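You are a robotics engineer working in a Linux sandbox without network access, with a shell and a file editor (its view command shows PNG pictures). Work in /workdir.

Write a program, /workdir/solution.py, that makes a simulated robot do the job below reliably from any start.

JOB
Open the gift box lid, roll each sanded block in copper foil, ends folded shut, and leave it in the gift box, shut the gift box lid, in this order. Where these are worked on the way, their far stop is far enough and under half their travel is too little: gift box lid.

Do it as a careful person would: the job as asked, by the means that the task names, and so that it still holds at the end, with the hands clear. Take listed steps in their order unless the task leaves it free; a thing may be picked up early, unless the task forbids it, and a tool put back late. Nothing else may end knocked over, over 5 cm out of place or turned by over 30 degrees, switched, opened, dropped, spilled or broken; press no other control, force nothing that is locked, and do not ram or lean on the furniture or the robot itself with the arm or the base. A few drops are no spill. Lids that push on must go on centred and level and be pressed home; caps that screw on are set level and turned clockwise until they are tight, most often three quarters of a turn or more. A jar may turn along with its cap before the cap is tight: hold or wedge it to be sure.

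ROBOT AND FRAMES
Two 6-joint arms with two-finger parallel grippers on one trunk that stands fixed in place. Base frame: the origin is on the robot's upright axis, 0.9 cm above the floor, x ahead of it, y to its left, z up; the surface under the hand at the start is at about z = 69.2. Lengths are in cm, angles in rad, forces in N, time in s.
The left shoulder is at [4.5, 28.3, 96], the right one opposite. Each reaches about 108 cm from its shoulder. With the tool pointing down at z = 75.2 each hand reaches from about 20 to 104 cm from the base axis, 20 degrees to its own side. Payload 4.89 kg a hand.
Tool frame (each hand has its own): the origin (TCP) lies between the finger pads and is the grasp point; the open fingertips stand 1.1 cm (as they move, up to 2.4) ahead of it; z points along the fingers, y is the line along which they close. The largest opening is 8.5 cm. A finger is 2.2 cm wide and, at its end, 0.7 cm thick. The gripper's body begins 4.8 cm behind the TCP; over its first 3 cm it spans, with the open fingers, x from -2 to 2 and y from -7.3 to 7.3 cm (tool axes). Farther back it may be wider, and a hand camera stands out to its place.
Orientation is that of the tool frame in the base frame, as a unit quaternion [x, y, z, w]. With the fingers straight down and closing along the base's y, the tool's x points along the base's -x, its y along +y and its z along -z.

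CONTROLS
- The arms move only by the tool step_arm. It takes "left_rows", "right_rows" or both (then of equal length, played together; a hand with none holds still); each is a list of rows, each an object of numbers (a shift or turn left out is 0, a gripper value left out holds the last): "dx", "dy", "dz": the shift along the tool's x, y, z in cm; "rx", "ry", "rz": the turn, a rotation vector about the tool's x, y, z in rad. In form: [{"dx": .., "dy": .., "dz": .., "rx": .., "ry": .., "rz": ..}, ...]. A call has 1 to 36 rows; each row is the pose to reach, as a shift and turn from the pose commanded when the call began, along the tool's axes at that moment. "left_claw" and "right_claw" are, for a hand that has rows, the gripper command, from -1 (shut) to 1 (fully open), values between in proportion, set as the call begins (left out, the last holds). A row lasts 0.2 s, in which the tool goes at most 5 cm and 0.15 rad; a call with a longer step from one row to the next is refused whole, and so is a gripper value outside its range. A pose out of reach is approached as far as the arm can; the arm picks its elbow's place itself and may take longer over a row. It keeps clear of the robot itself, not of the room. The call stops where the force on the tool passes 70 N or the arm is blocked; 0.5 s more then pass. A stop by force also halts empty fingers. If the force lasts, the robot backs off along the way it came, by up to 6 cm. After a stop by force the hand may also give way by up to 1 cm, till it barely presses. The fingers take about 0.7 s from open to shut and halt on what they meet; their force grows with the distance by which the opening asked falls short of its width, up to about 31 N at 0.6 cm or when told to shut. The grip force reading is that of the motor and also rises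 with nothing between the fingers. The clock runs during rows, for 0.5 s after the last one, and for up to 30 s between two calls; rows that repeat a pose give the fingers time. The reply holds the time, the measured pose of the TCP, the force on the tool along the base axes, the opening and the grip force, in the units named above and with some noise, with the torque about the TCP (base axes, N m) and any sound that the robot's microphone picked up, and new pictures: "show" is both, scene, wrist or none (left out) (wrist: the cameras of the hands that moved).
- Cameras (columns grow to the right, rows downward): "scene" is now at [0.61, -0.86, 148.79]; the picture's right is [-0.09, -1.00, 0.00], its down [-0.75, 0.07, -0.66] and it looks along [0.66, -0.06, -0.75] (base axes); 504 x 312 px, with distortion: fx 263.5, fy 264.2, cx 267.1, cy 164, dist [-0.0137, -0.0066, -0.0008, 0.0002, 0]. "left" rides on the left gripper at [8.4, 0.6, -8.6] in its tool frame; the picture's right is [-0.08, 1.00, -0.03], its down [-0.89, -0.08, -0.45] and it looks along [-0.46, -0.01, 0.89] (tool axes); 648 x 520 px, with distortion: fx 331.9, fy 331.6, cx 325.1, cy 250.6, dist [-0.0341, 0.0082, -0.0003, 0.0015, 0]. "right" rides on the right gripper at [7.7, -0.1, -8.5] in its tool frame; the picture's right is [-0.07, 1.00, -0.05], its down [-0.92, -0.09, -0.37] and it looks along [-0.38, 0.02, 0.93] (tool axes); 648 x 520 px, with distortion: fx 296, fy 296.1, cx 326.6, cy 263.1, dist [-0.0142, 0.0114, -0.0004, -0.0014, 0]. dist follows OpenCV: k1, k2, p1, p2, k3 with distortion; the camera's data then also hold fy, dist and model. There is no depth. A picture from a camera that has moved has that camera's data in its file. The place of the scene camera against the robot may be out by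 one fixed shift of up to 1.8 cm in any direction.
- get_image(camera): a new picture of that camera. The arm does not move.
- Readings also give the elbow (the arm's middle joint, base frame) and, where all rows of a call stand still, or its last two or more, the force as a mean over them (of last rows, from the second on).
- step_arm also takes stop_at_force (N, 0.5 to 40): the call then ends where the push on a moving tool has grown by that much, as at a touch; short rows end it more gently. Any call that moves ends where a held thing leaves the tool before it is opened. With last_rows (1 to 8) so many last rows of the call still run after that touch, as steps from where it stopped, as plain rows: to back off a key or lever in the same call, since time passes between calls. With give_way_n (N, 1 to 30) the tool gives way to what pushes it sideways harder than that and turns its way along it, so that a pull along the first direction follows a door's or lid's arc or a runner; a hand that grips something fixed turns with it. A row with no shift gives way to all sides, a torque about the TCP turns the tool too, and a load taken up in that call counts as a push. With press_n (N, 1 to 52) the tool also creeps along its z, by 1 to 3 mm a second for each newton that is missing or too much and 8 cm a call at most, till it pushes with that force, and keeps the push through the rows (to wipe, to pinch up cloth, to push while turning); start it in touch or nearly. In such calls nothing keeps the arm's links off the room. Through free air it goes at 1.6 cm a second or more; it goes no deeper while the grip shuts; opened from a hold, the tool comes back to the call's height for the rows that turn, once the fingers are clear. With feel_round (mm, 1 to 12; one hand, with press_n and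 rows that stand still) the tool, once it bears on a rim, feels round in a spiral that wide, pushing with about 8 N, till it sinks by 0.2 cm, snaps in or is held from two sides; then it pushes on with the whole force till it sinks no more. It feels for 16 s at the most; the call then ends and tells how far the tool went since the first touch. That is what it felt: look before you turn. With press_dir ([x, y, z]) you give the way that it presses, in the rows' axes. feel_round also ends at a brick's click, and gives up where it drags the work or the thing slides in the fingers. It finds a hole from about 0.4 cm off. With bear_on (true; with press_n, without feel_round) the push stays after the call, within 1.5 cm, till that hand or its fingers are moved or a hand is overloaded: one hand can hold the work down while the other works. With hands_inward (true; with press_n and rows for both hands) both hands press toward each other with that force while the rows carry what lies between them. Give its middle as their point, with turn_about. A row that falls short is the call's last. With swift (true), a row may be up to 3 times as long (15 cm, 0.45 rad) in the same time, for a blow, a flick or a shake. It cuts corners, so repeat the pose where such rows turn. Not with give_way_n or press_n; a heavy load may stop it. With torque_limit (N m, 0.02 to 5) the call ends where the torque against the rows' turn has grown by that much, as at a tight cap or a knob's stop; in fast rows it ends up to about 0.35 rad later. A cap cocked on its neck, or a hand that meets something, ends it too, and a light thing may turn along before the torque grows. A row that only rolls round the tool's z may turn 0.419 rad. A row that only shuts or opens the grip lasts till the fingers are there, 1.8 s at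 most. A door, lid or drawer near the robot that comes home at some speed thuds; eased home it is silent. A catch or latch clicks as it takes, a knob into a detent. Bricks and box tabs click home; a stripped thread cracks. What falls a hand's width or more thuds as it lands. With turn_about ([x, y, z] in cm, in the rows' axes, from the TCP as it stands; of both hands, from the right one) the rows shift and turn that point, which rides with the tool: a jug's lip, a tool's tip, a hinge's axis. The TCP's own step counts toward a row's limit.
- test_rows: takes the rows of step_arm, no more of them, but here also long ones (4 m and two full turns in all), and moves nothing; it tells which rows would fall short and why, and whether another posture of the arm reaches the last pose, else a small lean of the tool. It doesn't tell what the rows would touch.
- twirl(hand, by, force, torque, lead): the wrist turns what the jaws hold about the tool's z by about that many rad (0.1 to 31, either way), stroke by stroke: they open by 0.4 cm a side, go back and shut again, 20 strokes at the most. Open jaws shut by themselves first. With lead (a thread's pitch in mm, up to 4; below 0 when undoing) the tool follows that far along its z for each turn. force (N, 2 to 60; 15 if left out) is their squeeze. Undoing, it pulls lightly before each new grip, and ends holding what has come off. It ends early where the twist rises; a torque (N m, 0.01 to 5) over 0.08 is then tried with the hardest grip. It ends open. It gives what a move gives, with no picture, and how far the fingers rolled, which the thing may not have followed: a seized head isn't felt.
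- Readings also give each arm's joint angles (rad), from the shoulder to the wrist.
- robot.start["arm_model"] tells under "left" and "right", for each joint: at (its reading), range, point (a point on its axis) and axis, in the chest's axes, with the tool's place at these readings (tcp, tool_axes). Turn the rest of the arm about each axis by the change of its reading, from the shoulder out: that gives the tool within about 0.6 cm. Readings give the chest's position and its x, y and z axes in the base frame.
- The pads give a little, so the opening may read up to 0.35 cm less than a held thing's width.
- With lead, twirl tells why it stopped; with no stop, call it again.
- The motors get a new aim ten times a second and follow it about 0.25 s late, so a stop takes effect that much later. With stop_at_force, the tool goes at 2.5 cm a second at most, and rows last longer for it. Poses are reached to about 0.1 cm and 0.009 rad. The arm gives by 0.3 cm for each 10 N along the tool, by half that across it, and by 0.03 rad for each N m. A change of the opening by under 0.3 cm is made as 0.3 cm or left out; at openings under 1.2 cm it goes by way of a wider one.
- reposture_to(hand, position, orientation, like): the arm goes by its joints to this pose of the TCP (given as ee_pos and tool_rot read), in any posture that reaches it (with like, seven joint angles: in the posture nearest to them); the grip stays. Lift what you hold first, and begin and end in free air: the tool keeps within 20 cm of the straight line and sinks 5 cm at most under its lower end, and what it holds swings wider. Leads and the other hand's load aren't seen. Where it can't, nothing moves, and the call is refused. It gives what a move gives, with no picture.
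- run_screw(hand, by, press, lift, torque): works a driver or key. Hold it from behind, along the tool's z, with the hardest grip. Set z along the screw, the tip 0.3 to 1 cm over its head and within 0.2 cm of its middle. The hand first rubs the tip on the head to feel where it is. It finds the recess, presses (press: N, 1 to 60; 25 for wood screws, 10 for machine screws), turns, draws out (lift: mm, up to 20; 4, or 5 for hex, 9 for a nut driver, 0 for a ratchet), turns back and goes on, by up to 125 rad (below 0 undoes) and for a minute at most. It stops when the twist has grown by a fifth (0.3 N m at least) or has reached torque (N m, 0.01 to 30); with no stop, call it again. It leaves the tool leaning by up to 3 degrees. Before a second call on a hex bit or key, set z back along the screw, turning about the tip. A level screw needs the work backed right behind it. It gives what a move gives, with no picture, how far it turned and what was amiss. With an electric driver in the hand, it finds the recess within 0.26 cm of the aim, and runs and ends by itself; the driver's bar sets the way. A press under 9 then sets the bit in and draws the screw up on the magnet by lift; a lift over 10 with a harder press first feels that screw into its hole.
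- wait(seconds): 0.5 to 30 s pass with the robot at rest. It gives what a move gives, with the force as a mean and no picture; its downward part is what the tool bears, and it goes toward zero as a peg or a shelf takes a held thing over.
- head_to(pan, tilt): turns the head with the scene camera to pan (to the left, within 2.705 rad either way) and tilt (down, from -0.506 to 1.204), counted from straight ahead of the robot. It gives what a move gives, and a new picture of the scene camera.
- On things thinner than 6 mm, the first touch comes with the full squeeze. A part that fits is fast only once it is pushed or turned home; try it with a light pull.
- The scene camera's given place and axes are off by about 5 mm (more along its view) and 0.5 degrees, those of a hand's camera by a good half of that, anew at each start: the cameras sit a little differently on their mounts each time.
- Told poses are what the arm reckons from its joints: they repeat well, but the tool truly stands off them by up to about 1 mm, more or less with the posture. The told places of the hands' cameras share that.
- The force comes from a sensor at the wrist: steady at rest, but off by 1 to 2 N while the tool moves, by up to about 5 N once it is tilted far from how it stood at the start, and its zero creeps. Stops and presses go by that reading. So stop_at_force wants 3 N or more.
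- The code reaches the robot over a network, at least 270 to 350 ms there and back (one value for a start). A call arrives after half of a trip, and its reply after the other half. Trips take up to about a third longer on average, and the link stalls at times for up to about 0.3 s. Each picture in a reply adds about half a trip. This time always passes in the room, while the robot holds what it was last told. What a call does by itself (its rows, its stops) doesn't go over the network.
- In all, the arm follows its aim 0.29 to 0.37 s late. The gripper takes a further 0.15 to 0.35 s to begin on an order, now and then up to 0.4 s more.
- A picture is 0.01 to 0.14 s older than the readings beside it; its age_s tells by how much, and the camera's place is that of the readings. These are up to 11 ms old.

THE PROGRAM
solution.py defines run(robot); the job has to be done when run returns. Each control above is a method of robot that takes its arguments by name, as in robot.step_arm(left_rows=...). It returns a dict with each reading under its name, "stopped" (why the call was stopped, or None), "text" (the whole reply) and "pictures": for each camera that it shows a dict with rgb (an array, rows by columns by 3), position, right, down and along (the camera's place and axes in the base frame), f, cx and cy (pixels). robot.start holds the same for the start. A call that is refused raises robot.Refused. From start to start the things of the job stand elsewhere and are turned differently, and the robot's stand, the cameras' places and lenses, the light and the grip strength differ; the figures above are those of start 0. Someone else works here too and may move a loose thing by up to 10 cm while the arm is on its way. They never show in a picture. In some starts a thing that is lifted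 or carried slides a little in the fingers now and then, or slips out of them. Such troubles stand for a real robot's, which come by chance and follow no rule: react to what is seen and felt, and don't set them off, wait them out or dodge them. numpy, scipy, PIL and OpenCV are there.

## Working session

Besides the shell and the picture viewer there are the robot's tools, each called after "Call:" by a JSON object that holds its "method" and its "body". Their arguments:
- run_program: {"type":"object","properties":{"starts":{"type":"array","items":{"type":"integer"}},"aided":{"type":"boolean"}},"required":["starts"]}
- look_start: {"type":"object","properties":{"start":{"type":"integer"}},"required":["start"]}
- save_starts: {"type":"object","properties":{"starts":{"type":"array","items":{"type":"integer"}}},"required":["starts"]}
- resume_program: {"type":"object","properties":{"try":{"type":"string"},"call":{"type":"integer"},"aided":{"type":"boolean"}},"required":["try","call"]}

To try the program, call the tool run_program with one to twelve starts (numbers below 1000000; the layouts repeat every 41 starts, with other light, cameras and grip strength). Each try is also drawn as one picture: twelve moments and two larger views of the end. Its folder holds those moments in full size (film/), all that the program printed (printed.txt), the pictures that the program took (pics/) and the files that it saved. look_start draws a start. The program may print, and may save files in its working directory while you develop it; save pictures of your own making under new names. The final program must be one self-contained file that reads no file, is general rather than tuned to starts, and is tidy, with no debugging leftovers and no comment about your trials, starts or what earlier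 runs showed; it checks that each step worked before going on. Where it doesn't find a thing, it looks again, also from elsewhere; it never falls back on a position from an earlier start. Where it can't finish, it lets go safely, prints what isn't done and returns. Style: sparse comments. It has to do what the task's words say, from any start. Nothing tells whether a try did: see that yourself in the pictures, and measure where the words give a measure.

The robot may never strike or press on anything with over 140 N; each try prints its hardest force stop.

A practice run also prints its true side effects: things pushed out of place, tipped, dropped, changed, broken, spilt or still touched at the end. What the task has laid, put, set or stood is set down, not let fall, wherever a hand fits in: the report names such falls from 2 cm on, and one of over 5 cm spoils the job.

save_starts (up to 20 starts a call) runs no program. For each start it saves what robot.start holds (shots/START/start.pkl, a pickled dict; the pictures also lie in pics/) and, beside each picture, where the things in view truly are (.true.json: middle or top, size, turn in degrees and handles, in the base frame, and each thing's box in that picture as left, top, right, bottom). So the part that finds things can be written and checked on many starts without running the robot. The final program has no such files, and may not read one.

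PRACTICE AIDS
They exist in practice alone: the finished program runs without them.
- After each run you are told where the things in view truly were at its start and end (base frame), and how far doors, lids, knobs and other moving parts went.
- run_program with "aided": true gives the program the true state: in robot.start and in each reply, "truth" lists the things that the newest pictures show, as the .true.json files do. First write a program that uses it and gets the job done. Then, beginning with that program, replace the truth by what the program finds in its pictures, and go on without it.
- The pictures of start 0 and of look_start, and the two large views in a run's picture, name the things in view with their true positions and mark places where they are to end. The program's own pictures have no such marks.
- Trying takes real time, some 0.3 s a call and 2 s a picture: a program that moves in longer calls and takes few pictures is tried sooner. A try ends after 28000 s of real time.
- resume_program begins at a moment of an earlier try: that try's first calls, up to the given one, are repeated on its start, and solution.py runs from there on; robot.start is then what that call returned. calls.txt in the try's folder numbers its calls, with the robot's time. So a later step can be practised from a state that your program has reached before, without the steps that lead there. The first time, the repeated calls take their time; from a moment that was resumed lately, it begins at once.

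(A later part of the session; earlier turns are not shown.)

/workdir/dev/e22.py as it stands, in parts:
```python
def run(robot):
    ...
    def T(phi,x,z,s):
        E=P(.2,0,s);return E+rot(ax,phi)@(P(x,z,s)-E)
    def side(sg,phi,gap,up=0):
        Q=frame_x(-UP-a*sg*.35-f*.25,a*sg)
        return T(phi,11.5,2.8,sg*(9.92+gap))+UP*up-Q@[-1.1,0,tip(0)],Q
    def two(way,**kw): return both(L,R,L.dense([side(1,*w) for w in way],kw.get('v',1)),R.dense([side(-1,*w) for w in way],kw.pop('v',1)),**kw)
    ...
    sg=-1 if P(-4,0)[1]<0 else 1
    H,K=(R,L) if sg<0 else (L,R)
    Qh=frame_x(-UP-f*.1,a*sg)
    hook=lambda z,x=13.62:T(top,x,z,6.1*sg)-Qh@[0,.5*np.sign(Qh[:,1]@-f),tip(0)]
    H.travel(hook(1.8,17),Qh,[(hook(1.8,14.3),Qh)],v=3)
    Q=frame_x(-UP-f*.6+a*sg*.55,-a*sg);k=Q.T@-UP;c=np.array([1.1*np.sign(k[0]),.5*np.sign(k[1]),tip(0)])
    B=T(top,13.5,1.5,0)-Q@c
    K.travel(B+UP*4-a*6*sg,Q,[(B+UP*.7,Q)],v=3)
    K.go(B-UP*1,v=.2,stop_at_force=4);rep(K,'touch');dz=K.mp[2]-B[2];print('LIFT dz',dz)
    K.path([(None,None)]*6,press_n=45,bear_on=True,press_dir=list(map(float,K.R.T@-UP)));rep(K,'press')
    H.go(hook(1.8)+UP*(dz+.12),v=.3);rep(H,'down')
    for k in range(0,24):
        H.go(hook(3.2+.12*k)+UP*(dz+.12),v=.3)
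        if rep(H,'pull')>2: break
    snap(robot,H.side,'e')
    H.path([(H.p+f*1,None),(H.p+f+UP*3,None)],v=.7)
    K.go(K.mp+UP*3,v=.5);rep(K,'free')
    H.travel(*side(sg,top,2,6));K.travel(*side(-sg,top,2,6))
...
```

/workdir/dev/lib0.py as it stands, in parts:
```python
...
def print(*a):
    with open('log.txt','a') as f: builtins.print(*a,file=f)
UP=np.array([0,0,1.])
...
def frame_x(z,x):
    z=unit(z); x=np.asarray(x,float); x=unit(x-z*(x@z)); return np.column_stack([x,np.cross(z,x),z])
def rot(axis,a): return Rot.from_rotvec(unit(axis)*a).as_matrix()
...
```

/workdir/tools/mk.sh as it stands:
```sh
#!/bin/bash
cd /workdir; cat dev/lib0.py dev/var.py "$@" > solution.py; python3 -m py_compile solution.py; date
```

```bash
cd /workdir && for d in runs/033_start*; do echo $d; grep -E "LIFT|NO IK" $d/log.txt | cut -c1-220; done
```

```text
runs/033_start20
LIFT squeeze -0.0 [13.8 -0.   5.1] [0.  0.  4.7] 0.0 [0.6 8.6 1.6] [-1.1 -7.1  0.8] []
LIFT tilt -0.0 [11.1 -0.1 10. ] [-2.6  0.1  8.7] 0.0 [0.2 8.4 0.1] [-1.2 -6.7  0.3] []
LIFT tilt -0.0 [ 5.6  0.  13.7] [-7.9  0.1 11. ] 0.0 [1.2 7.8 0.3] [-1.  -6.5  0.5] []
LIFT tilt -0.0 [-1.  -0.  14.3] [-14.   -0.    9.5] 0.0 [0.9 7.7 0.6] [-0.7 -6.7  0.5] []
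LIFT stands -0.0 [ 4.9 -0.1  5.1] [-8.9 -0.1  4.7] 0.0 [-0.2  0.1  0.4] [-1.6  1.7  1. ] []
LIFT touch -0.0 [ 4.9 -0.1  5.1] [-8.9 -0.1  4.7] 0.0 [ 0.2 -0.1  0.7] [-2.1  1.5  2.1] []
LIFT dz -0.9939296441725958
LIFT press -0.0 [ 4.9 -0.1  5.1] [-8.9 -0.1  4.7] 0.0 [ 0.2 -0.1  0.6] [-2.3  1.8  2. ] []
LIFT down -0.0 [ 4.9 -0.1  5.1] [-8.9 -0.1  4.7] 0.0 [ 0.4 -0.   0.7] [-2.3  1.5  2.3] []
LIFT pull -0.0 [ 4.9 -0.1  5.1] [-8.9 -0.1  4.7] 0.0 [ 0.6 -0.5  0. ] [-2.1  1.5  2.1] []
LIFT pull -0.0 [ 4.9 -0.1  5.1] [-8.9 -0.1  4.7] 0.0 [ 0.4 -0.8  0.1] [-2.1  1.5  2.3] []
LIFT pull -0.0 [ 4.9 -0.1  5.1] [-8.9 -0.1  4.7] 0.0 [ 0.2 -0.5  0.1] [-2.2  1.6  2.1] []
LIFT pull -0.0 [ 4.9 -0.1  5.1] [-8.9 -0.1  4.7] 0.0 [ 0.3 -0.7  0.9] [-2.3  1.6  2.2] []
LIFT pull -0.0 [ 4.9 -0.1  5.1] [-8.9 -0.1  4.7] 0.0 [ 0.3 -0.6  0.3] [-2.3  1.6  2.4] []
LIFT pull -0.0 [ 4.9 -0.1  5.1] [-8.9 -0.1  4.7] 0.0 [ 0.4 -0.6  0.4] [-2.2  1.8  2.2] []
LIFT pull -0.0 [ 4.9 -0.1  5.1] [-8.9 -0.1  4.7] 0.0 [ 0.7 -0.   0.1] [-2.2  1.7  2.4] []
LIFT pull -0.0 [ 4.9 -0.1  5.1] [-8.9 -0.1  4.7] 0.0 [ 0.5 -0.1  0.2] [-2.4  1.5  2.2] []
LIFT pull -0.0 [ 4.9 -0.1  5.1] [-8.9 -0.1  4.7] 0.0 [ 0.  -0.1  0.9] [-2.3  1.8  2.4] []
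LIFT pull -0.0 [ 4.9 -0.1  5.1] [-8.9 -0.1  4.7] 0.0 [ 0.1 -0.2  1.1] [-2.2  1.6  2.3] []
LIFT pull -0.0 [ 4.9 -0.1  5.1] [-8.9 -0.1  4.7] 0.0 [ 0.  -0.2 -0.1] [-2.3  1.5  2.3] []
LIFT pull -0.0 [ 4.9 -0.1  5.1] [-8.9 -0.1  4.7] 0.0 [ 0.2 -0.5  0.2] [-2.2  1.5  2.3] []
LIFT pull -0.0 [ 4.9 -0.1  5.1] [-8.9 -0.1  4.7] 0.0 [ 0.2  0.  -0.1] [-2.3  1.5  2.4] []
LIFT pull -0.0 [ 4.9 -0.1  5.1] [-8.9 -0.1  4.7] 0.0 [ 0.2 -0.2 -0.2] [-2.3  1.7  2.3] []
LIFT pull -0.0 [ 4.9 -0.1  5.1] [-8.9 -0.1  4.7] 0.0 [ 0.3 -0.2  0.3] [-2.3  1.6  2.3] []
LIFT pull -0.0 [ 4.9 -0.1  5.1] [-8.9 -0.1  4.7] 0.0 [ 0.4 -0.3  0.1] [-2.3  1.6  2.3] []
LIFT pull -0.0 [ 4.9 -0.1  5.1] [-8.9 -0.1  4.7] 0.0 [ 0.  -0.1 -0.1] [-2.3  1.6  2.4] []
LIFT pull -0.0 [ 4.9 -0.1  5.1] [-8.9 -0.1  4.7] 0.0 [ 0.3 -0.2  0.5] [-2.1  1.7  2.2] []
LIFT pull -0.0 [ 4.9 -0.1  5.1] [-8.9 -0.1  4.7] 0.0 [0.9 0.3 0.4] [-2.   1.7  2.3] []
LIFT pull -0.0 [ 4.9 -0.1  5.1] [-8.9 -0.1  4.7] 0.0 [ 0.3 -0.1  0.6] [-2.1  1.7  2.1] []
LIFT pull -0.0 [ 4.9 -0.1  5.1] [-8.9 -0.1  4.7] 0.0 [0.7 0.1 0.6] [-2.   1.6  2.5] []
LIFT pull -0.0 [ 4.9 -0.1  5.1] [-8.9 -0.1  4.7] 0.0 [0.2 0.  0.5] [-1.9  1.6  2.3] []
LIFT pull -0.0 [ 4.9 -0.1  5.1] [-8.9 -0.1  4.7] 0.0 [ 0.6 -0.2  0.3] [-2.   1.6  2.2] []
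LIFT pull -0.0 [ 4.9 -0.1  5.1] [-8.9 -0.1  4.7] 0.0 [ 0.5 -0.4  0.1] [-1.9  1.7  2.4] []
LIFT free -0.0 [ 4.9 -0.1  5.1] [-8.9 -0.1  4.7] 0.0 [ 0.2  0.1 -0.2] [-2.2  1.9  1.1] []
LIFT squeeze -0.0 [ 4.9 -0.1  5.1] [-8.9 -0.1  4.7] 0.0 [0.9 0.2 0.8] [-1.7  0.8  1.2] []
LIFT lower -0.0 [ 4.9 -0.1  5.1] [-8.9 -0.1  4.7] 0.0 [0.4 0.3 1.3] [-1.4  1.7  1.7] []
LIFT lower -0.0 [ 4.9 -0.1  5.1] [-8.9 -0.1  4.7] 0.0 [ 0.7 -0.4  1.3] [-1.3  1.3  1.6] []
LIFT lower -0.0 [ 4.9 -0.1  5.1] [-8.9 -0.1  4.7] 0.0 [0.4 0.1 1.2] [-1.1  1.7  1.8] []
LIFT flat -0.0 [ 4.9 -0.1  5.1] [-8.9 -0.1  4.7] 0.0 [ 0.3 -0.1  0.5] [-1.4  1.5  1.2] []
runs/033_start24
LIFT squeeze -0.0 [13.8  0.   5.1] [0.  0.  4.7] -0.0 [ 0.7 10.   0.8] [ 0.3 -9.4  1. ] []
LIFT tilt -0.0 [11.4  0.   9.8] [-2.5 -0.   9.2] -0.0 [ 1.6 10.7  0.4] [  0.  -10.4  -1.5] []
LIFT tilt -0.0 [ 6.   0.1 13.4] [-7.8  0.  12.6] -0.0 [1.4 9.5 0. ] [-0.1 -9.6 -1.2] []
LIFT tilt -0.0 [-0.3  0.  13.7] [-14.    0.1  12.5] -0.0 [ 0.9  9.7 -0.5] [-0.4 -9.5 -0.9] []
LIFT stands -0.0 [4.6 0.1 5.1] [-9.2  0.1  4.7] -0.0 [1.  0.4 0.7] [ 0.4 -0.2 -0.7] []
LIFT touch -0.0 [4.6 0.1 5.1] [-9.2  0.1  4.7] -0.0 [1.2 0.2 0.3] [-0.1 -0.2 -0.6] []
LIFT dz -1.0639296441726174
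LIFT press -0.0 [4.6 0.1 5.1] [-9.2  0.1  4.7] -0.0 [1.3 0.1 1. ] [-0.2  0.1 -0.6] []
LIFT down -0.0 [4.6 0.1 5.1] [-9.2  0.1  4.7] -0.0 [ 0.8 -0.5  0.8] [ 0.6  0.3 -0.9] []
LIFT pull -0.0 [4.6 0.1 5.1] [-9.2  0.1  4.7] -0.0 [ 0.8 -0.2  0.9] [ 0.4 -0.1 -0.8] []
LIFT pull -0.0 [4.6 0.1 5.1] [-9.2  0.1  4.7] -0.0 [0.9 0.  0.7] [ 0.4  0.  -0.8] []
LIFT pull -0.0 [4.6 0.1 5.1] [-9.2  0.1  4.7] -0.0 [ 0.8 -0.3  0.9] [ 0.1  0.4 -1. ] []
LIFT pull -0.0 [4.6 0.1 5.1] [-9.2  0.1  4.7] -0.0 [ 0.9 -0.2  0.7] [ 0.4  0.  -0.8] []
LIFT pull -0.0 [4.6 0.1 5.1] [-9.2  0.1  4.7] -0.0 [ 0.7 -0.4  1.1] [ 0.5  0.2 -0.9] []
LIFT pull -0.0 [4.6 0.1 5.1] [-9.2  0.1  4.7] -0.0 [ 0.9 -0.3  0.7] [ 0.4  0.1 -0.6] []
LIFT pull -0.0 [4.6 0.1 5.1] [-9.2  0.1  4.7] -0.0 [ 0.9 -0.3  1.2] [ 0.6 -0.1 -0.7] []
LIFT pull -0.0 [4.6 0.1 5.1] [-9.2  0.1  4.7] -0.0 [ 0.9 -0.3  0.9] [ 0.5 -0.1 -0.6] []
LIFT pull -0.0 [4.6 0.1 5.1] [-9.2  0.1  4.7] -0.0 [ 0.8 -0.5  1. ] [ 0.4 -0.2 -0.7] []
LIFT pull -0.0 [4.6 0.1 5.1] [-9.2  0.1  4.7] -0.0 [ 1.  -0.3  1. ] [ 0.4 -0.2 -0.8] []
LIFT pull -0.0 [4.6 0.1 5.1] [-9.2  0.1  4.7] -0.0 [ 1.  -0.6  0.9] [ 0.3 -0.  -0.8] []
LIFT pull -0.0 [4.6 0.1 5.1] [-9.2  0.1  4.7] -0.0 [0.9 0.  0.7] [ 0.4  0.9 -1.1] []
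LIFT pull -0.0 [4.6 0.1 5.1] [-9.2  0.1  4.7] -0.0 [ 0.6 -0.1  0.6] [ 0.   0.3 -1. ] []
LIFT pull -0.0 [4.6 0.1 5.1] [-9.2  0.1  4.7] -0.0 [1.1 0.  0.7] [-0.1 -0.6 -0.9] []
LIFT pull -0.0 [4.6 0.1 5.1] [-9.2  0.1  4.7] -0.0 [ 0.9 -0.3  0.6] [ 0.2 -0.1 -1. ] []
LIFT pull -0.0 [4.6 0.1 5.1] [-9.2  0.1  4.7] -0.0 [ 1.1 -0.7  1. ] [ 0.2  0.  -0.6] []
LIFT pull -0.0 [4.6 0.1 5.1] [-9.2  0.1  4.7] -0.0 [ 0.7 -0.2  0.6] [ 0.4  0.  -0.7] []
LIFT pull -0.0 [4.6 0.1 5.1] [-9.2  0.1  4.7] -0.0 [0.9 0.1 0.8] [ 0.4  0.5 -0.9] []
LIFT pull -0.0 [4.6 0.1 5.1] [-9.2  0.1  4.7] -0.0 [ 0.9 -0.5  0.7] [ 0.8  0.2 -0.5] []
LIFT pull -0.0 [4.6 0.1 5.1] [-9.2  0.1  4.7] -0.0 [0.9 0.  0.7] [ 0.6  0.7 -0.8] []
LIFT pull -0.0 [4.6 0.1 5.1] [-9.2  0.1  4.7] -0.0 [ 0.7 -0.4  0.7] [ 0.7  0.  -1.1] []
LIFT pull -0.0 [4.6 0.1 5.1] [-9.2  0.1  4.7] -0.0 [ 0.8 -0.4  0.8] [ 0.4  0.  -0.5] []
LIFT pull -0.0 [4.6 0.1 5.1] [-9.2  0.1  4.7] -0.0 [ 1.1 -0.1  1. ] [ 0.1  0.  -0.6] []
LIFT pull -0.0 [4.6 0.1 5.1] [-9.2  0.1  4.7] -0.0 [ 1.  -0.3  0.8] [ 0.4  0.  -0.7] []
LIFT free -0.0 [4.6 0.1 5.1] [-9.2  0.1  4.7] -0.0 [1.4 0.5 0.9] [-0.1 -0.4 -1.6] []
LIFT squeeze -0.0 [4.6 0.1 5.1] [-9.2  0.1  4.7] -0.0 [ 0.7  0.7 -0.1] [-0.1 -0.  -0.7] []
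LIFT lower -0.0 [4.6 0.1 5.1] [-9.2  0.1  4.7] -0.0 [1.2 0.3 0.2] [ 0.1 -0.3 -0.6] []
LIFT lower -0.0 [4.6 0.1 5.1] [-9.2  0.1  4.7] -0.0 [0.7 0.5 0.6] [ 0.1  0.  -0.3] []
LIFT lower -0.0 [4.6 0.1 5.1] [-9.2  0.1  4.7] -0.0 [ 0.5  0.4 -0.1] [-0.2 -0.1 -0.1] []
LIFT flat -0.0 [4.6 0.1 5.1] [-9.2  0.1  4.7] -0.0 [0.8 1.  0.3] [ 0.   0.  -0.7] []
```

```bash
cd /workdir && python3 - <<'E'
s=open('dev/e22.py').read()
s=s.replace('''        E=P(.2,0,s);return E+rot(ax,phi)@(P(x,z,s)-E)
''','''        E=P(.2,0,s);return E+rot(ax,phi)@(P(x,z,s)-E)+f*phi*7+UP*np.sin(2*phi)*.6
''')
s=s.replace('''        Q=frame_x(-UP-a*sg*.35-f*.25,a*sg)
        return T(phi,11.5,2.8,''','''        Q=rot(ax,phi-.72)@frame_x(-UP-a*sg*np.tan(.3+.38*phi),a*sg)
        return T(phi,9,2.8,''')
s=s.replace('sq=-.3','sq=-.5')
s=s.replace("dz=K.mp[2]-B[2];print('LIFT dz',dz)","dz=K.mp[2]-B[2];print('LIFT dz',dz)\n    if dz<-.7: return")
open('dev/e22.py','w').write(s)
E
tools/mk.sh dev/e22.py
```

```text
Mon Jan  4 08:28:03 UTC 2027
```

Call:
{"method": "run_program", "body": {"starts": [24,20,18,12,35], "aided": true}}

```text
start 24: the program ran to its end; ended at 75 s after 32 calls; force stops 7, the hardest at 115 N; side effects: roll box tipped; roll box is still touched; picture: runs/034_start24/film.png
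truly, at the start (base frame, cm): gift box lid middle [59.9, -1.8, 74.7], turned to -0.0 degrees (shut 0.0, open 175.0); gift box top [60.0, -1.8, 69.6], turned -116.0 degrees; copper foil sheet middle [41.6, 15.4, 69.3], its own corners [[34.8, 26.2, 69.6], [31.7, 7.5, 69.6], [48.4, 4.7, 69.6], [51.6, 23.4, 69.6]], 100% lying open; copper foil sheet middle [37.9, -7.2, 69.3], its own corners [[31.1, 3.5, 69.6], [28.0, -15.2, 69.6], [44.7, -18.0, 69.6], [47.8, 0.7, 69.6]], 100% lying open; sanded block middle [60.7, 23.3, 70.1], turned 102.0 degrees; sanded block middle [57.2, -24.0, 70.1], turned 38.0 degrees
truly, at the end (base frame, cm): gift box lid middle [66.3, 6.9, 76.2], turned to 2.8 degrees (shut 0.0, open 175.0); gift box top [61.2, 8.7, 76.2], turned -109.0 degrees; copper foil sheet middle [41.6, 15.4, 69.3], its own corners [[34.8, 26.2, 69.6], [31.7, 7.5, 69.6], [48.4, 4.7, 69.6], [51.6, 23.4, 69.6]], 100% lying open; copper foil sheet middle [37.9, -7.2, 69.3], its own corners [[31.1, 3.5, 69.6], [28.0, -15.2, 69.6], [44.7, -18.0, 69.6], [47.8, 0.7, 69.6]], 100% lying open; sanded block middle [60.7, 23.3, 70.1], turned 102.0 degrees; sanded block middle [57.2, -24.0, 70.1], turned 38.0 degrees; gift box middle [63.1, 8.0, 76.4], turned -109.0 degrees
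truly, parts that move: gift box lid turns from 0 (shut) to 175 (open) degrees: -0 at the start, -0 to 2.9 on the way, 2.8 at the end

start 20: the program ran to its end; ended at 70 s after 29 calls; force stops 7, the hardest at 118 N; side effects: roll box tipped; roll box is still touched; picture: runs/034_start20/film.png
truly, at the start (base frame, cm): gift box lid middle [71.9, 6.6, 75.3], turned to -0.0 degrees (shut 0.0, open 175.0); gift box top [72.0, 6.6, 70.2], turned -83.0 degrees; copper foil sheet middle [49.5, 20.6, 70.0], its own corners [[40.7, 29.8, 70.2], [41.3, 10.8, 70.2], [58.2, 11.4, 70.2], [57.6, 30.4, 70.2]], 100% lying open; copper foil sheet middle [50.3, -2.4, 70.0], its own corners [[41.5, 6.9, 70.2], [42.1, -12.1, 70.2], [59.1, -11.6, 70.2], [58.4, 7.4, 70.2]], 100% lying open; sanded block middle [55.8, 35.5, 70.8], turned -14.0 degrees; sanded block middle [65.9, -14.5, 70.8], turned 0.0 degrees
truly, at the end (base frame, cm): gift box lid middle [75.6, -5.2, 76.9], turned to 2.9 degrees (shut 0.0, open 175.0); gift box top [70.2, -5.4, 76.6], turned -87.0 degrees; copper foil sheet middle [49.5, 20.6, 70.0], its own corners [[40.7, 29.8, 70.2], [41.3, 10.8, 70.2], [58.2, 11.4, 70.2], [57.6, 30.4, 70.2]], 100% lying open; copper foil sheet middle [50.3, -2.4, 70.0], its own corners [[41.5, 6.9, 70.2], [42.1, -12.1, 70.2], [59.1, -11.6, 70.2], [58.4, 7.4, 70.2]], 100% lying open; sanded block middle [55.8, 35.5, 70.8], turned -14.0 degrees; sanded block middle [65.8, -15.9, 70.8], turned -12.0 degrees; gift box middle [72.2, -5.3, 76.9], turned -87.0 degrees
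truly, parts that move: gift box lid turns from 0 (shut) to 175 (open) degrees: -0 at the start, -0 to 3.6 on the way, 2.9 at the end

start 18: the program ran to its end; ended at 29 s after 12 calls; force stops 1, the hardest at 73 N; side effects: roll box tipped; roll box is still touched; picture: runs/034_start18/film.png
truly, at the start (base frame, cm): gift box lid middle [80.7, -0.4, 76.5], turned to -0.0 degrees (shut 0.0, open 175.0); gift box top [80.8, -0.4, 71.5], turned -99.0 degrees; copper foil sheet middle [66.5, 15.4, 71.2], its own corners [[59.8, 26.3, 71.5], [56.5, 7.6, 71.5], [73.2, 4.6, 71.5], [76.5, 23.3, 71.5]], 100% lying open; copper foil sheet middle [62.5, -7.2, 71.2], its own corners [[55.8, 3.6, 71.5], [52.5, -15.1, 71.5], [69.2, -18.1, 71.5], [72.5, 0.6, 71.5]], 100% lying open; sanded block middle [83.6, 17.0, 72.1], turned 152.0 degrees; sanded block middle [73.1, -23.4, 72.1], turned 57.0 degrees; gift box middle [80.6, -0.3, 73.5], turned -99.0 degrees
truly, at the end (base frame, cm): gift box lid middle [81.6, 1.2, 80.9], turned to -0.0 degrees (shut 0.0, open 175.0); gift box top [76.6, 1.6, 80.2], turned -96.0 degrees; copper foil sheet middle [66.5, 15.4, 71.2], its own corners [[59.8, 26.3, 71.5], [56.5, 7.6, 71.5], [73.2, 4.6, 71.5], [76.5, 23.3, 71.5]], 100% lying open; copper foil sheet middle [62.5, -7.2, 71.2], its own corners [[55.8, 3.6, 71.5], [52.5, -15.1, 71.5], [69.2, -18.1, 71.5], [72.5, 0.6, 71.5]], 100% lying open; sanded block middle [83.6, 17.0, 72.1], turned 152.0 degrees; sanded block middle [73.1, -23.4, 72.1], turned 57.0 degrees; gift box middle [78.6, 1.4, 80.6], turned -96.0 degrees
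truly, parts that move: gift box lid turns from 0 (shut) to 175 (open) degrees: -0 at the start, -0 to -0 on the way, -0 at the end

start 12: the program ran to its end; ended at 75 s after 32 calls; force stops 7, the hardest at 129 N; side effects: roll box tipped; roll box is still touched; picture: runs/034_start12/film.png
truly, at the start (base frame, cm): gift box lid middle [72.8, 9.7, 75.7], turned to -0.0 degrees (shut 0.0, open 175.0); gift box top [72.9, 9.6, 70.7], turned -96.0 degrees; copper foil sheet middle [51.3, 19.0, 70.4], its own corners [[41.6, 27.2, 70.7], [44.2, 8.4, 70.7], [61.0, 10.7, 70.7], [58.4, 29.5, 70.7]], 100% lying open; copper foil sheet middle [54.4, -3.8, 70.4], its own corners [[44.8, 4.5, 70.7], [47.3, -14.4, 70.7], [64.1, -12.1, 70.7], [61.6, 6.7, 70.7]], 100% lying open; sanded block middle [58.2, 38.9, 71.3], turned -159.0 degrees; sanded block middle [76.4, -12.3, 71.3], turned -163.0 degrees
truly, at the end (base frame, cm): gift box lid middle [73.1, -2.5, 77.3], turned to 2.8 degrees (shut 0.0, open 175.0); gift box top [67.8, -1.5, 77.1], turned -101.0 degrees; copper foil sheet middle [51.3, 19.0, 70.4], its own corners [[41.6, 27.2, 70.7], [44.2, 8.4, 70.7], [61.0, 10.7, 70.7], [58.4, 29.5, 70.7]], 100% lying open; copper foil sheet middle [54.4, -3.8, 70.4], its own corners [[44.8, 4.5, 70.7], [47.3, -14.4, 70.7], [64.1, -12.1, 70.7], [61.6, 6.7, 70.7]], 100% lying open; sanded block middle [58.2, 38.9, 71.3], turned -159.0 degrees; sanded block middle [76.4, -12.3, 71.3], turned -163.0 degrees; gift box middle [69.8, -1.9, 77.4], turned -101.0 degrees
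truly, parts that move: gift box lid turns from 0 (shut) to 175 (open) degrees: -0 at the start, -0 to 3.2 on the way, 2.8 at the end

start 35: the program ran to its end; ended at 71 s after 31 calls; force stops 7, the hardest at 115 N; side effects: roll box tipped; roll box is still touched; picture: runs/034_start35/film.png
truly, at the start (base frame, cm): gift box lid middle [53.6, 4.3, 76.0], turned to -0.0 degrees (shut 0.0, open 175.0); gift box top [53.7, 4.3, 71.0], turned -93.0 degrees; copper foil sheet middle [32.6, 14.2, 70.7], its own corners [[22.7, 22.3, 71.0], [25.8, 3.5, 71.0], [42.5, 6.2, 71.0], [39.5, 25.0, 71.0]], 100% lying open; copper foil sheet middle [36.3, -8.5, 70.7], its own corners [[26.4, -0.4, 71.0], [29.5, -19.2, 71.0], [46.2, -16.5, 71.0], [43.2, 2.3, 71.0]], 100% lying open; sanded block middle [47.2, 30.2, 71.5], turned -40.0 degrees; sanded block middle [49.5, -18.4, 71.5], turned 12.0 degrees
truly, at the end (base frame, cm): gift box lid middle [54.9, -6.3, 77.6], turned to 2.8 degrees (shut 0.0, open 175.0); gift box top [49.5, -5.3, 77.4], turned -100.0 degrees; copper foil sheet middle [32.6, 14.2, 70.7], its own corners [[22.7, 22.3, 71.0], [25.8, 3.5, 71.0], [42.5, 6.2, 71.0], [39.5, 25.0, 71.0]], 100% lying open; copper foil sheet middle [36.3, -8.5, 70.7], its own corners [[26.4, -0.4, 71.0], [29.5, -19.2, 71.0], [46.2, -16.5, 71.0], [43.2, 2.3, 71.0]], 100% lying open; sanded block middle [47.2, 30.2, 71.5], turned -40.0 degrees; sanded block middle [49.5, -18.4, 71.5], turned 12.0 degrees; gift box middle [51.6, -5.7, 77.7], turned -100.0 degrees
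truly, parts that move: gift box lid turns from 0 (shut) to 175 (open) degrees: -0 at the start, -0 to 3 on the way, 2.8 at the end
```

```bash
cd /workdir && for d in runs/034_start*; do echo $d; grep -E "LIFT|NO IK" $d/log.txt | cut -c1-200 | uniq -w 45; done
```

```text
runs/034_start12
LIFT squeeze -0.0 [13.7 -0.   5.1] [-0.1  0.1  4.7] 0.01 [-0.1 11.3  0.3] [  2.8 -10.8   0.3] []
LIFT tilt -0.0 [13.2 -0.1 11. ] [1.1 0.1 4.4] 0.01 [-0.3 13.  -0.6] [ -1.2 -11.8  -2.6] []
LIFT tilt -0.0 [10.  -0.  14.7] [3.3 0.  2.7] 0.01 [ 0.  14.9 -0.6] [ -3.8 -13.9  -3. ] []
LIFT tilt 0.0 [ 6.1  0.  13.7] [ 6.2  0.  -0.1] 0.0 [ 0.1 14.5  0.8] [ -5.4 -12.8  -1.4] []
LIFT stands 0.0 [ 6.8 -0.1 13.7] [ 6.2  0.  -0.1] 0.0 [0.1 0.5 0.4] [-5.4 -1.  -4.8] []
LIFT touch 0.0 [ 6.8 -0.1 13.7] [ 6.2  0.  -0.1] 0.0 [ 0.4 -0.4  0.5] [-0.1  2.9  1.2] ['stopped in row 8 (right hand): the force on the tool changed by as much as was asked; the commanded pose now li
LIFT dz -0.27688422960825676
LIFT press -0.0 [ 6.7 -0.  13.7] [ 6.2  0.  -0.1] 0.0 [-0.1 -0.9  0.3] [ 4.6 -3.6 42.8] []
LIFT down -0.0 [ 6.7 -0.  13.7] [ 6.2  0.  -0.1] 0.0 [-0.1  0.1  0.5] [ 4.5 -3.6 44.9] []
LIFT pull 0.1 [ 6.6 -0.  13.7] [ 6.2  0.  -0.1] 0.0 [9.9 0.1 1.2] [ 2.  -2.6 44. ] []
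LIFT pull 0.1 [ 6.5 -0.  13.7] [ 6.1  0.  -0.1] 0.0 [12.2  0.3  2.4] [-0.5 -1.9 44. ] []
LIFT pull 0.2 [ 6.5 -0.  13.7] [ 6.1  0.  -0.1] 0.0 [13.8  0.7  2.5] [-1.9 -1.2 43.9] []
LIFT pull 0.4 [ 6.4 -0.  13.7] [ 6.1  0.  -0.1] 0.0 [14.5  1.8  2.9] [-3.2 -1.3 43.8] []
LIFT pull 2.8 [ 5.8 -0.  13.7] [ 5.9 -0.1 -0.1] -0.02 [8.5 1.2 2. ] [-0.  -0.2 43.6] []
LIFT free 3.2 [ 5.8 -0.  13.7] [ 5.9 -0.1 -0.1] -0.02 [-0.2 -0.7 -0.3] [ 0.1  2.7 -1.6] []
LIFT squeeze 2.8 [  5.4 -12.2  13.7] [  6.2 -12.1  -0.1] -0.07 [0.  0.2 0.7] [-4.1 -3.1  0.5] ['stops so far: 2, the hardest at 129 N', 'stopped in row 11 (right hand): the force on the tool passed it
LIFT lower 2.8 [  5.2 -12.1  13.7] [  6.2 -12.1  -0.1] -0.07 [-0.5  0.9 -0.1] [-4.3 -2.7  2.6] ['stops so far: 3, the hardest at 129 N', 'stopped in row 4 (right hand): the force on the tool passed it
LIFT lower 2.9 [  5.9 -12.   13.7] [  6.2 -12.1  -0.1] -0.07 [0.7 1.  0.9] [-3.2 -2.4  1.4] ['stops so far: 4, the hardest at 129 N', 'stopped in row 5 (right hand): the force on the tool passed its l
LIFT lower 2.9 [  5.8 -12.   13.7] [  6.1 -12.   -0.1] -0.07 [ 0.7  0.  -0.6] [-1.8 -1.2  2.5] ['stops so far: 5, the hardest at 129 N', 'stopped in row 5 (right hand): the force on the tool passed it
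LIFT flat 2.8 [  5.4 -12.1  13.7] [  6.1 -12.   -0.1] -0.07 [ 0.2 -1.   0. ] [1.2 0.3 4.8] ['stops so far: 7, the hardest at 129 N', 'stopped in row 4 (right hand): the force on the tool passed its li
runs/034_start18
LIFT squeeze -0.0 [13.8  0.1  5.1] [-0.1  0.   4.7] -0.01 [-0.5 14.5  0.5] [ -0.4 -11.8  -0.4] []
LIFT tilt -0.0 [13.3  0.  11.2] [1.2 0.  4.5] -0.0 [-0.1 13.5 -1.1] [  0.  -12.4  -1.3] []
LIFT tilt -0.0 [10.   0.1 14.8] [3.4 0.1 2.7] 0.01 [ 0.5 12.4 -1.9] [  0.1 -12.   -0.8] []
LIFT tilt 0.0 [ 6.5  0.  13.8] [ 6.5  0.2 -0. ] 0.03 [ 0.3 12.4 -2.6] [  0.6 -11.4  -1.8] ['left hand out of reach, approached as far as the arm can: row 7 (row 7: joint 3 at its end (1 is at the shou
LIFT stands 0.0 [ 7.1 -0.3 13.7] [ 6.5 -0.3 -0.1] 0.02 [ 0.5  0.2 -2.3] [ 0.8  1.  -1.7] ['left hand out of reach, approached as far as the arm can: row 1 (row 1: joint 3 at its end (1 is at the shoul
LIFT touch -0.0 [ 7.6  2.8 16.3] [5.9 0.4 2.8] 0.05 [ 0.6  1.5 -2.6] [-0.7 -2.  -0.3] ['stops so far: 1, the hardest at 73 N', 'stopped in row 3 (left hand): the force on the tool changed by as much a
LIFT dz -5.076884229608268
runs/034_start20
LIFT squeeze -0.0 [13.8 -0.   5.1] [0.  0.  4.7] 0.0 [ 1.6 14.2  3.7] [ -2.2 -13.8   2.2] []
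LIFT tilt -0.0 [13.3  0.  11.2] [ 1.2 -0.   4.5] 0.0 [ 1.  13.3  0. ] [ -1.3 -11.3   1.1] []
LIFT tilt -0.0 [10.   0.  14.8] [ 3.4 -0.1  2.7] 0.0 [-1.1 13.4 -1.3] [ 1.2 -8.9  2.1] []
LIFT tilt -0.0 [ 6.  -0.  13.8] [ 6.6 -0.  -0. ] 0.0 [-1.6 16.5  0.4] [ 3.7 -8.9  6. ] []
LIFT stands 0.0 [ 7.2  0.  13.7] [ 6.5  0.1 -0. ] 0.0 [-2.7  1.8 -1.5] [3.3 5.8 4.5] []
LIFT touch 0.0 [ 7.2  0.  13.7] [ 6.5  0.1 -0. ] 0.0 [0.4 0.1 0.4] [-2.1  2.1  3.4] ['stopped in row 8 (right hand): the force on the tool changed by as much as was asked; the commanded pose now lies 
LIFT dz -0.18688422960825335
LIFT press -0.0 [ 7.1  0.  13.7] [ 6.5  0.1 -0.1] 0.0 [ 0.2 -0.3  0.6] [ 5.   0.6 45.1] []
LIFT down -0.0 [ 7.1  0.  13.7] [ 6.5  0.1 -0.1] 0.0 [ 0.1 -0.6  0.5] [ 4.9  0.8 45.4] []
LIFT pull 0.1 [ 6.8 -0.  13.7] [ 6.5  0.1 -0.1] 0.0 [11.9 -0.7  3.8] [-3.4  2.3 44.6] []
LIFT pull 0.3 [ 6.7 -0.  13.7] [ 6.5  0.1 -0.1] 0.0 [13.6  1.7  4.3] [-5.6  2.5 44.9] []
LIFT pull 2.7 [ 6.2  0.  13.7] [ 6.5  0.1 -0.1] 0.0 [10.4 -0.6  3. ] [-1.5  1.9 45.2] []
LIFT free 3.6 [ 6.3  0.  13.8] [ 6.5  0.1 -0. ] 0.0 [-0.2 -0.2  0.4] [-2.   2.2  1.4] []
LIFT squeeze 2.9 [  6.3 -12.   13.8] [  6.7 -12.   -0. ] -0.08 [-1.7  1.7 -1.4] [4.6 4.8 7.7] ['stops so far: 2, the hardest at 118 N', 'stopped in row 10 (right hand): the force on the tool passed it
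LIFT lower 2.9 [  6.1 -12.   13.8] [  6.7 -12.   -0. ] -0.08 [-2.   2.1 -0.7] [4.1 3.9 7.8] ['stops so far: 3, the hardest at 118 N', 'stopped in row 4 (right hand): the force on the tool passed its l
LIFT lower 2.9 [  6.3 -12.   13.8] [  6.7 -12.   -0. ] -0.08 [-0.7  0.9 -1.8] [2.9 4.1 5.3] ['stops so far: 4, the hardest at 118 N', 'stopped in row 5 (right hand): the force on the tool passed its l
LIFT lower 2.9 [  6.3 -11.9  13.8] [  6.7 -11.9  -0. ] -0.08 [-0.   1.   1.8] [2.1 3.9 7.7] ['stops so far: 5, the hardest at 118 N', 'stopped in row 5 (right hand): the force on the tool passed its l
LIFT flat 2.9 [  5.1 -12.3  13.8] [  6.1 -12.3  -0. ] -0.08 [ 1.2 -0.8 -0.2] [-0.3  2.   5.9] ['stops so far: 7, the hardest at 118 N', 'stopped in row 4 (right hand): the force on the tool passed its
runs/034_start24
LIFT squeeze -0.0 [13.7  0.1  5.1] [0.  0.  4.7] -0.01 [ 1.3 14.   0.7] [  0.9 -15.6   0.7] []
LIFT tilt -0.0 [13.3  0.1 11.2] [ 1.2 -0.   4.5] -0.01 [ 1.7 14.8  0. ] [ -0.3 -14.7  -1.1] []
LIFT tilt -0.0 [10.   0.1 14.8] [ 3.4 -0.   2.6] -0.0 [ 3.1 15.5  0.7] [ -0.1 -14.6  -0.3] []
LIFT tilt -0.0 [ 6.2  0.1 13.8] [ 6.6  0.  -0. ] -0.0 [ 4.3 15.5  6. ] [ -0.2 -13.9   1.8] []
LIFT stands 0.0 [ 7.2  0.1 13.7] [ 6.5  0.1 -0.1] -0.0 [3.8 2.  1. ] [-0.3 -0.8  1.8] []
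LIFT touch 0.0 [ 7.2  0.1 13.7] [ 6.5  0.1 -0.1] -0.0 [ 1.1 -0.2  2.4] [-0.  -0.1 -0.7] ['stopped in row 8 (left hand): the force on the tool changed by as much as was asked; the commanded pose now li
LIFT dz -0.26688422960826585
LIFT press -0.0 [ 7.   0.  13.7] [ 6.5  0.1 -0.1] -0.0 [ 7.1 -1.9 44.2] [ 0.1  0.  -0.9] []
LIFT down -0.0 [ 7.   0.  13.7] [ 6.5  0.1 -0.1] -0.0 [ 6.8 -1.9 44.3] [ 0.7  0.1 -0.3] []
LIFT pull 0.1 [ 6.7  0.1 13.7] [ 6.5  0.1 -0.1] -0.0 [-1.9 -1.6 43. ] [12.3 -1.5  2.4] []
LIFT pull 0.1 [ 6.6  0.1 13.7] [ 6.5  0.1 -0.1] -0.0 [-5.4 -1.7 42.9] [15.4 -1.7  2.6] []
LIFT pull 0.2 [ 6.6  0.1 13.7] [ 6.5  0.1 -0.1] -0.0 [-6.3 -2.2 43. ] [16.   1.2  2. ] []
LIFT pull 0.4 [ 6.5  0.1 13.7] [ 6.5  0.1 -0.1] -0.0 [-7.5 -2.  43.1] [17.2 -0.8  3.5] []
LIFT pull 2.7 [ 6.   0.1 13.7] [ 6.4  0.1 -0.1] 0.01 [-2.7 -1.6 43.8] [14.3 -1.1  4.7] []
LIFT free 2.9 [ 6.4  0.1 13.7] [ 6.4  0.1 -0.1] 0.01 [1.2 0.1 0.5] [ 0.1  0.4 -1.1] []
LIFT squeeze 2.9 [ 6.2 10.3 13.7] [ 6.3 10.3 -0.1] 0.12 [5.  1.7 4.9] [-0.2 -0.4  3.1] ['stops so far: 2, the hardest at 85 N', 'stopped in row 10 (left hand): the force on the tool passed its limit a
LIFT lower 2.9 [ 6.2 10.3 13.7] [ 6.3 10.3 -0.1] 0.12 [4.7 1.5 5.4] [ 0.5 -0.9  2.3] ['stops so far: 3, the hardest at 110 N', 'stopped in row 4 (left hand): the force on the tool passed its limit at 
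LIFT lower 2.9 [ 6.3 10.3 13.7] [ 6.3 10.3 -0.1] 0.12 [ 5.  -0.1  5.2] [0.8 0.1 2.1] ['stops so far: 5, the hardest at 110 N', 'stopped in row 4 (left hand): the force on the tool passed its limit at 
LIFT flat 2.8 [ 5.  10.7 13.7] [ 6.2 10.6 -0. ] 0.12 [ 4.1 -1.3 10.4] [-0.2 -0.  -2.6] ['stops so far: 7, the hardest at 115 N', 'stopped in row 4 (left hand): the force on the tool passed its limit a
runs/034_start35
LIFT squeeze -0.0 [13.7  0.1  5.1] [0.  0.  4.7] -0.01 [-0.7 14.   0.4] [  1.1 -12.9   2.2] []
LIFT tilt -0.0 [13.2  0.1 11.1] [1.1 0.  4.5] 0.0 [-0.6 15.2 -1.1] [  0.1 -15.1   0.7] []
LIFT tilt -0.0 [ 9.9  0.1 14.8] [3.3 0.  2.7] 0.01 [-0.9 14.2 -1.3] [  0.  -15.8   3.4] []
LIFT tilt -0.0 [ 5.9  0.1 13.8] [ 6.4 -0.  -0. ] 0.01 [-1.4 11.8  2.4] [ -0.8 -14.5   5.7] []
LIFT stands 0.0 [ 7.   0.  13.7] [ 6.4  0.1 -0.1] 0.01 [-1.7 -0.5 -0.7] [-0.4 -1.7  5.8] []
LIFT touch 0.0 [ 7.   0.  13.7] [ 6.4  0.1 -0.1] 0.01 [-0.1 -0.5  0.3] [0.4 1.2 4.3] ['stopped in row 8 (right hand): the force on the tool changed by as much as was asked; the commanded pose now lies
LIFT dz -0.2168842296082829
LIFT press -0.0 [ 6.9  0.1 13.7] [ 6.4  0.1 -0.1] 0.01 [-0.  -0.4  0.8] [ 4.1 -2.3 44.1] []
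LIFT down -0.0 [ 6.9  0.1 13.7] [ 6.4  0.1 -0.1] 0.01 [-0.3 -0.4  0.4] [ 4.1 -2.1 44. ] []
LIFT pull 0.1 [ 6.8  0.1 13.7] [ 6.4  0.1 -0.1] 0.01 [10.4 -0.1  2.1] [ 0.2 -1.9 43.7] []
LIFT pull 0.1 [ 6.7  0.1 13.7] [ 6.4  0.1 -0.1] 0.01 [13.   0.9  2.4] [-1.9 -3.7 45.5] []
LIFT pull 0.2 [ 6.6  0.1 13.7] [ 6.4  0.1 -0.1] 0.01 [14.7  0.3  2.5] [-3.7 -3.3 45.8] []
LIFT pull 0.4 [ 6.6  0.1 13.7] [ 6.3  0.1 -0.1] 0.01 [14.7  0.4  2.5] [-3.9 -2.8 45.3] []
LIFT pull 2.7 [ 6.1  0.1 13.7] [ 6.3  0.1 -0.1] 0.01 [12.5  1.3  4.3] [-0.5 -2.5 44.9] []
LIFT free 3.0 [ 6.2  0.1 13.7] [ 6.3  0.1 -0.1] 0.01 [-0.1 -0.1  0.2] [1.8 0.7 0.8] []
LIFT squeeze 2.9 [  5.5 -10.5  13.7] [  6.  -10.4  -0.1] -0.12 [-1.6 -0.6  0.3] [ 0.9 -2.3 10. ] ['stops so far: 2, the hardest at 101 N', 'stopped in row 8 (right hand): the force on the tool passed 
LIFT lower 2.8 [  5.4 -10.5  13.7] [  6.  -10.4  -0.1] -0.12 [-1.9 -0.5 -0.4] [ 0.4 -2.5 11.8] ['stops so far: 3, the hardest at 101 N', 'stopped in row 4 (right hand): the force on the tool passed it
LIFT lower 2.9 [  6.  -10.4  13.7] [  6.1 -10.4  -0.1] -0.13 [-0.8 -0.7  0.5] [ 1.  -3.3  9.1] ['stops so far: 4, the hardest at 101 N', 'stopped in row 4 (right hand): the force on the tool passed it
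LIFT lower 2.9 [  5.8 -10.4  13.7] [  6.1 -10.3  -0.1] -0.13 [-1.  -0.5 -0.7] [ 0.3 -3.1  8.5] ['stops so far: 5, the hardest at 101 N', 'stopped in row 4 (right hand): the force on the tool passed it
LIFT flat 2.8 [  5.2 -10.5  13.7] [  6.1 -10.3  -0.1] -0.13 [-0.2 -1.  -2.2] [ 1.7  1.3 13.5] ['stops so far: 7, the hardest at 115 N', 'stopped in row 4 (right hand): the force on the tool passed its
```

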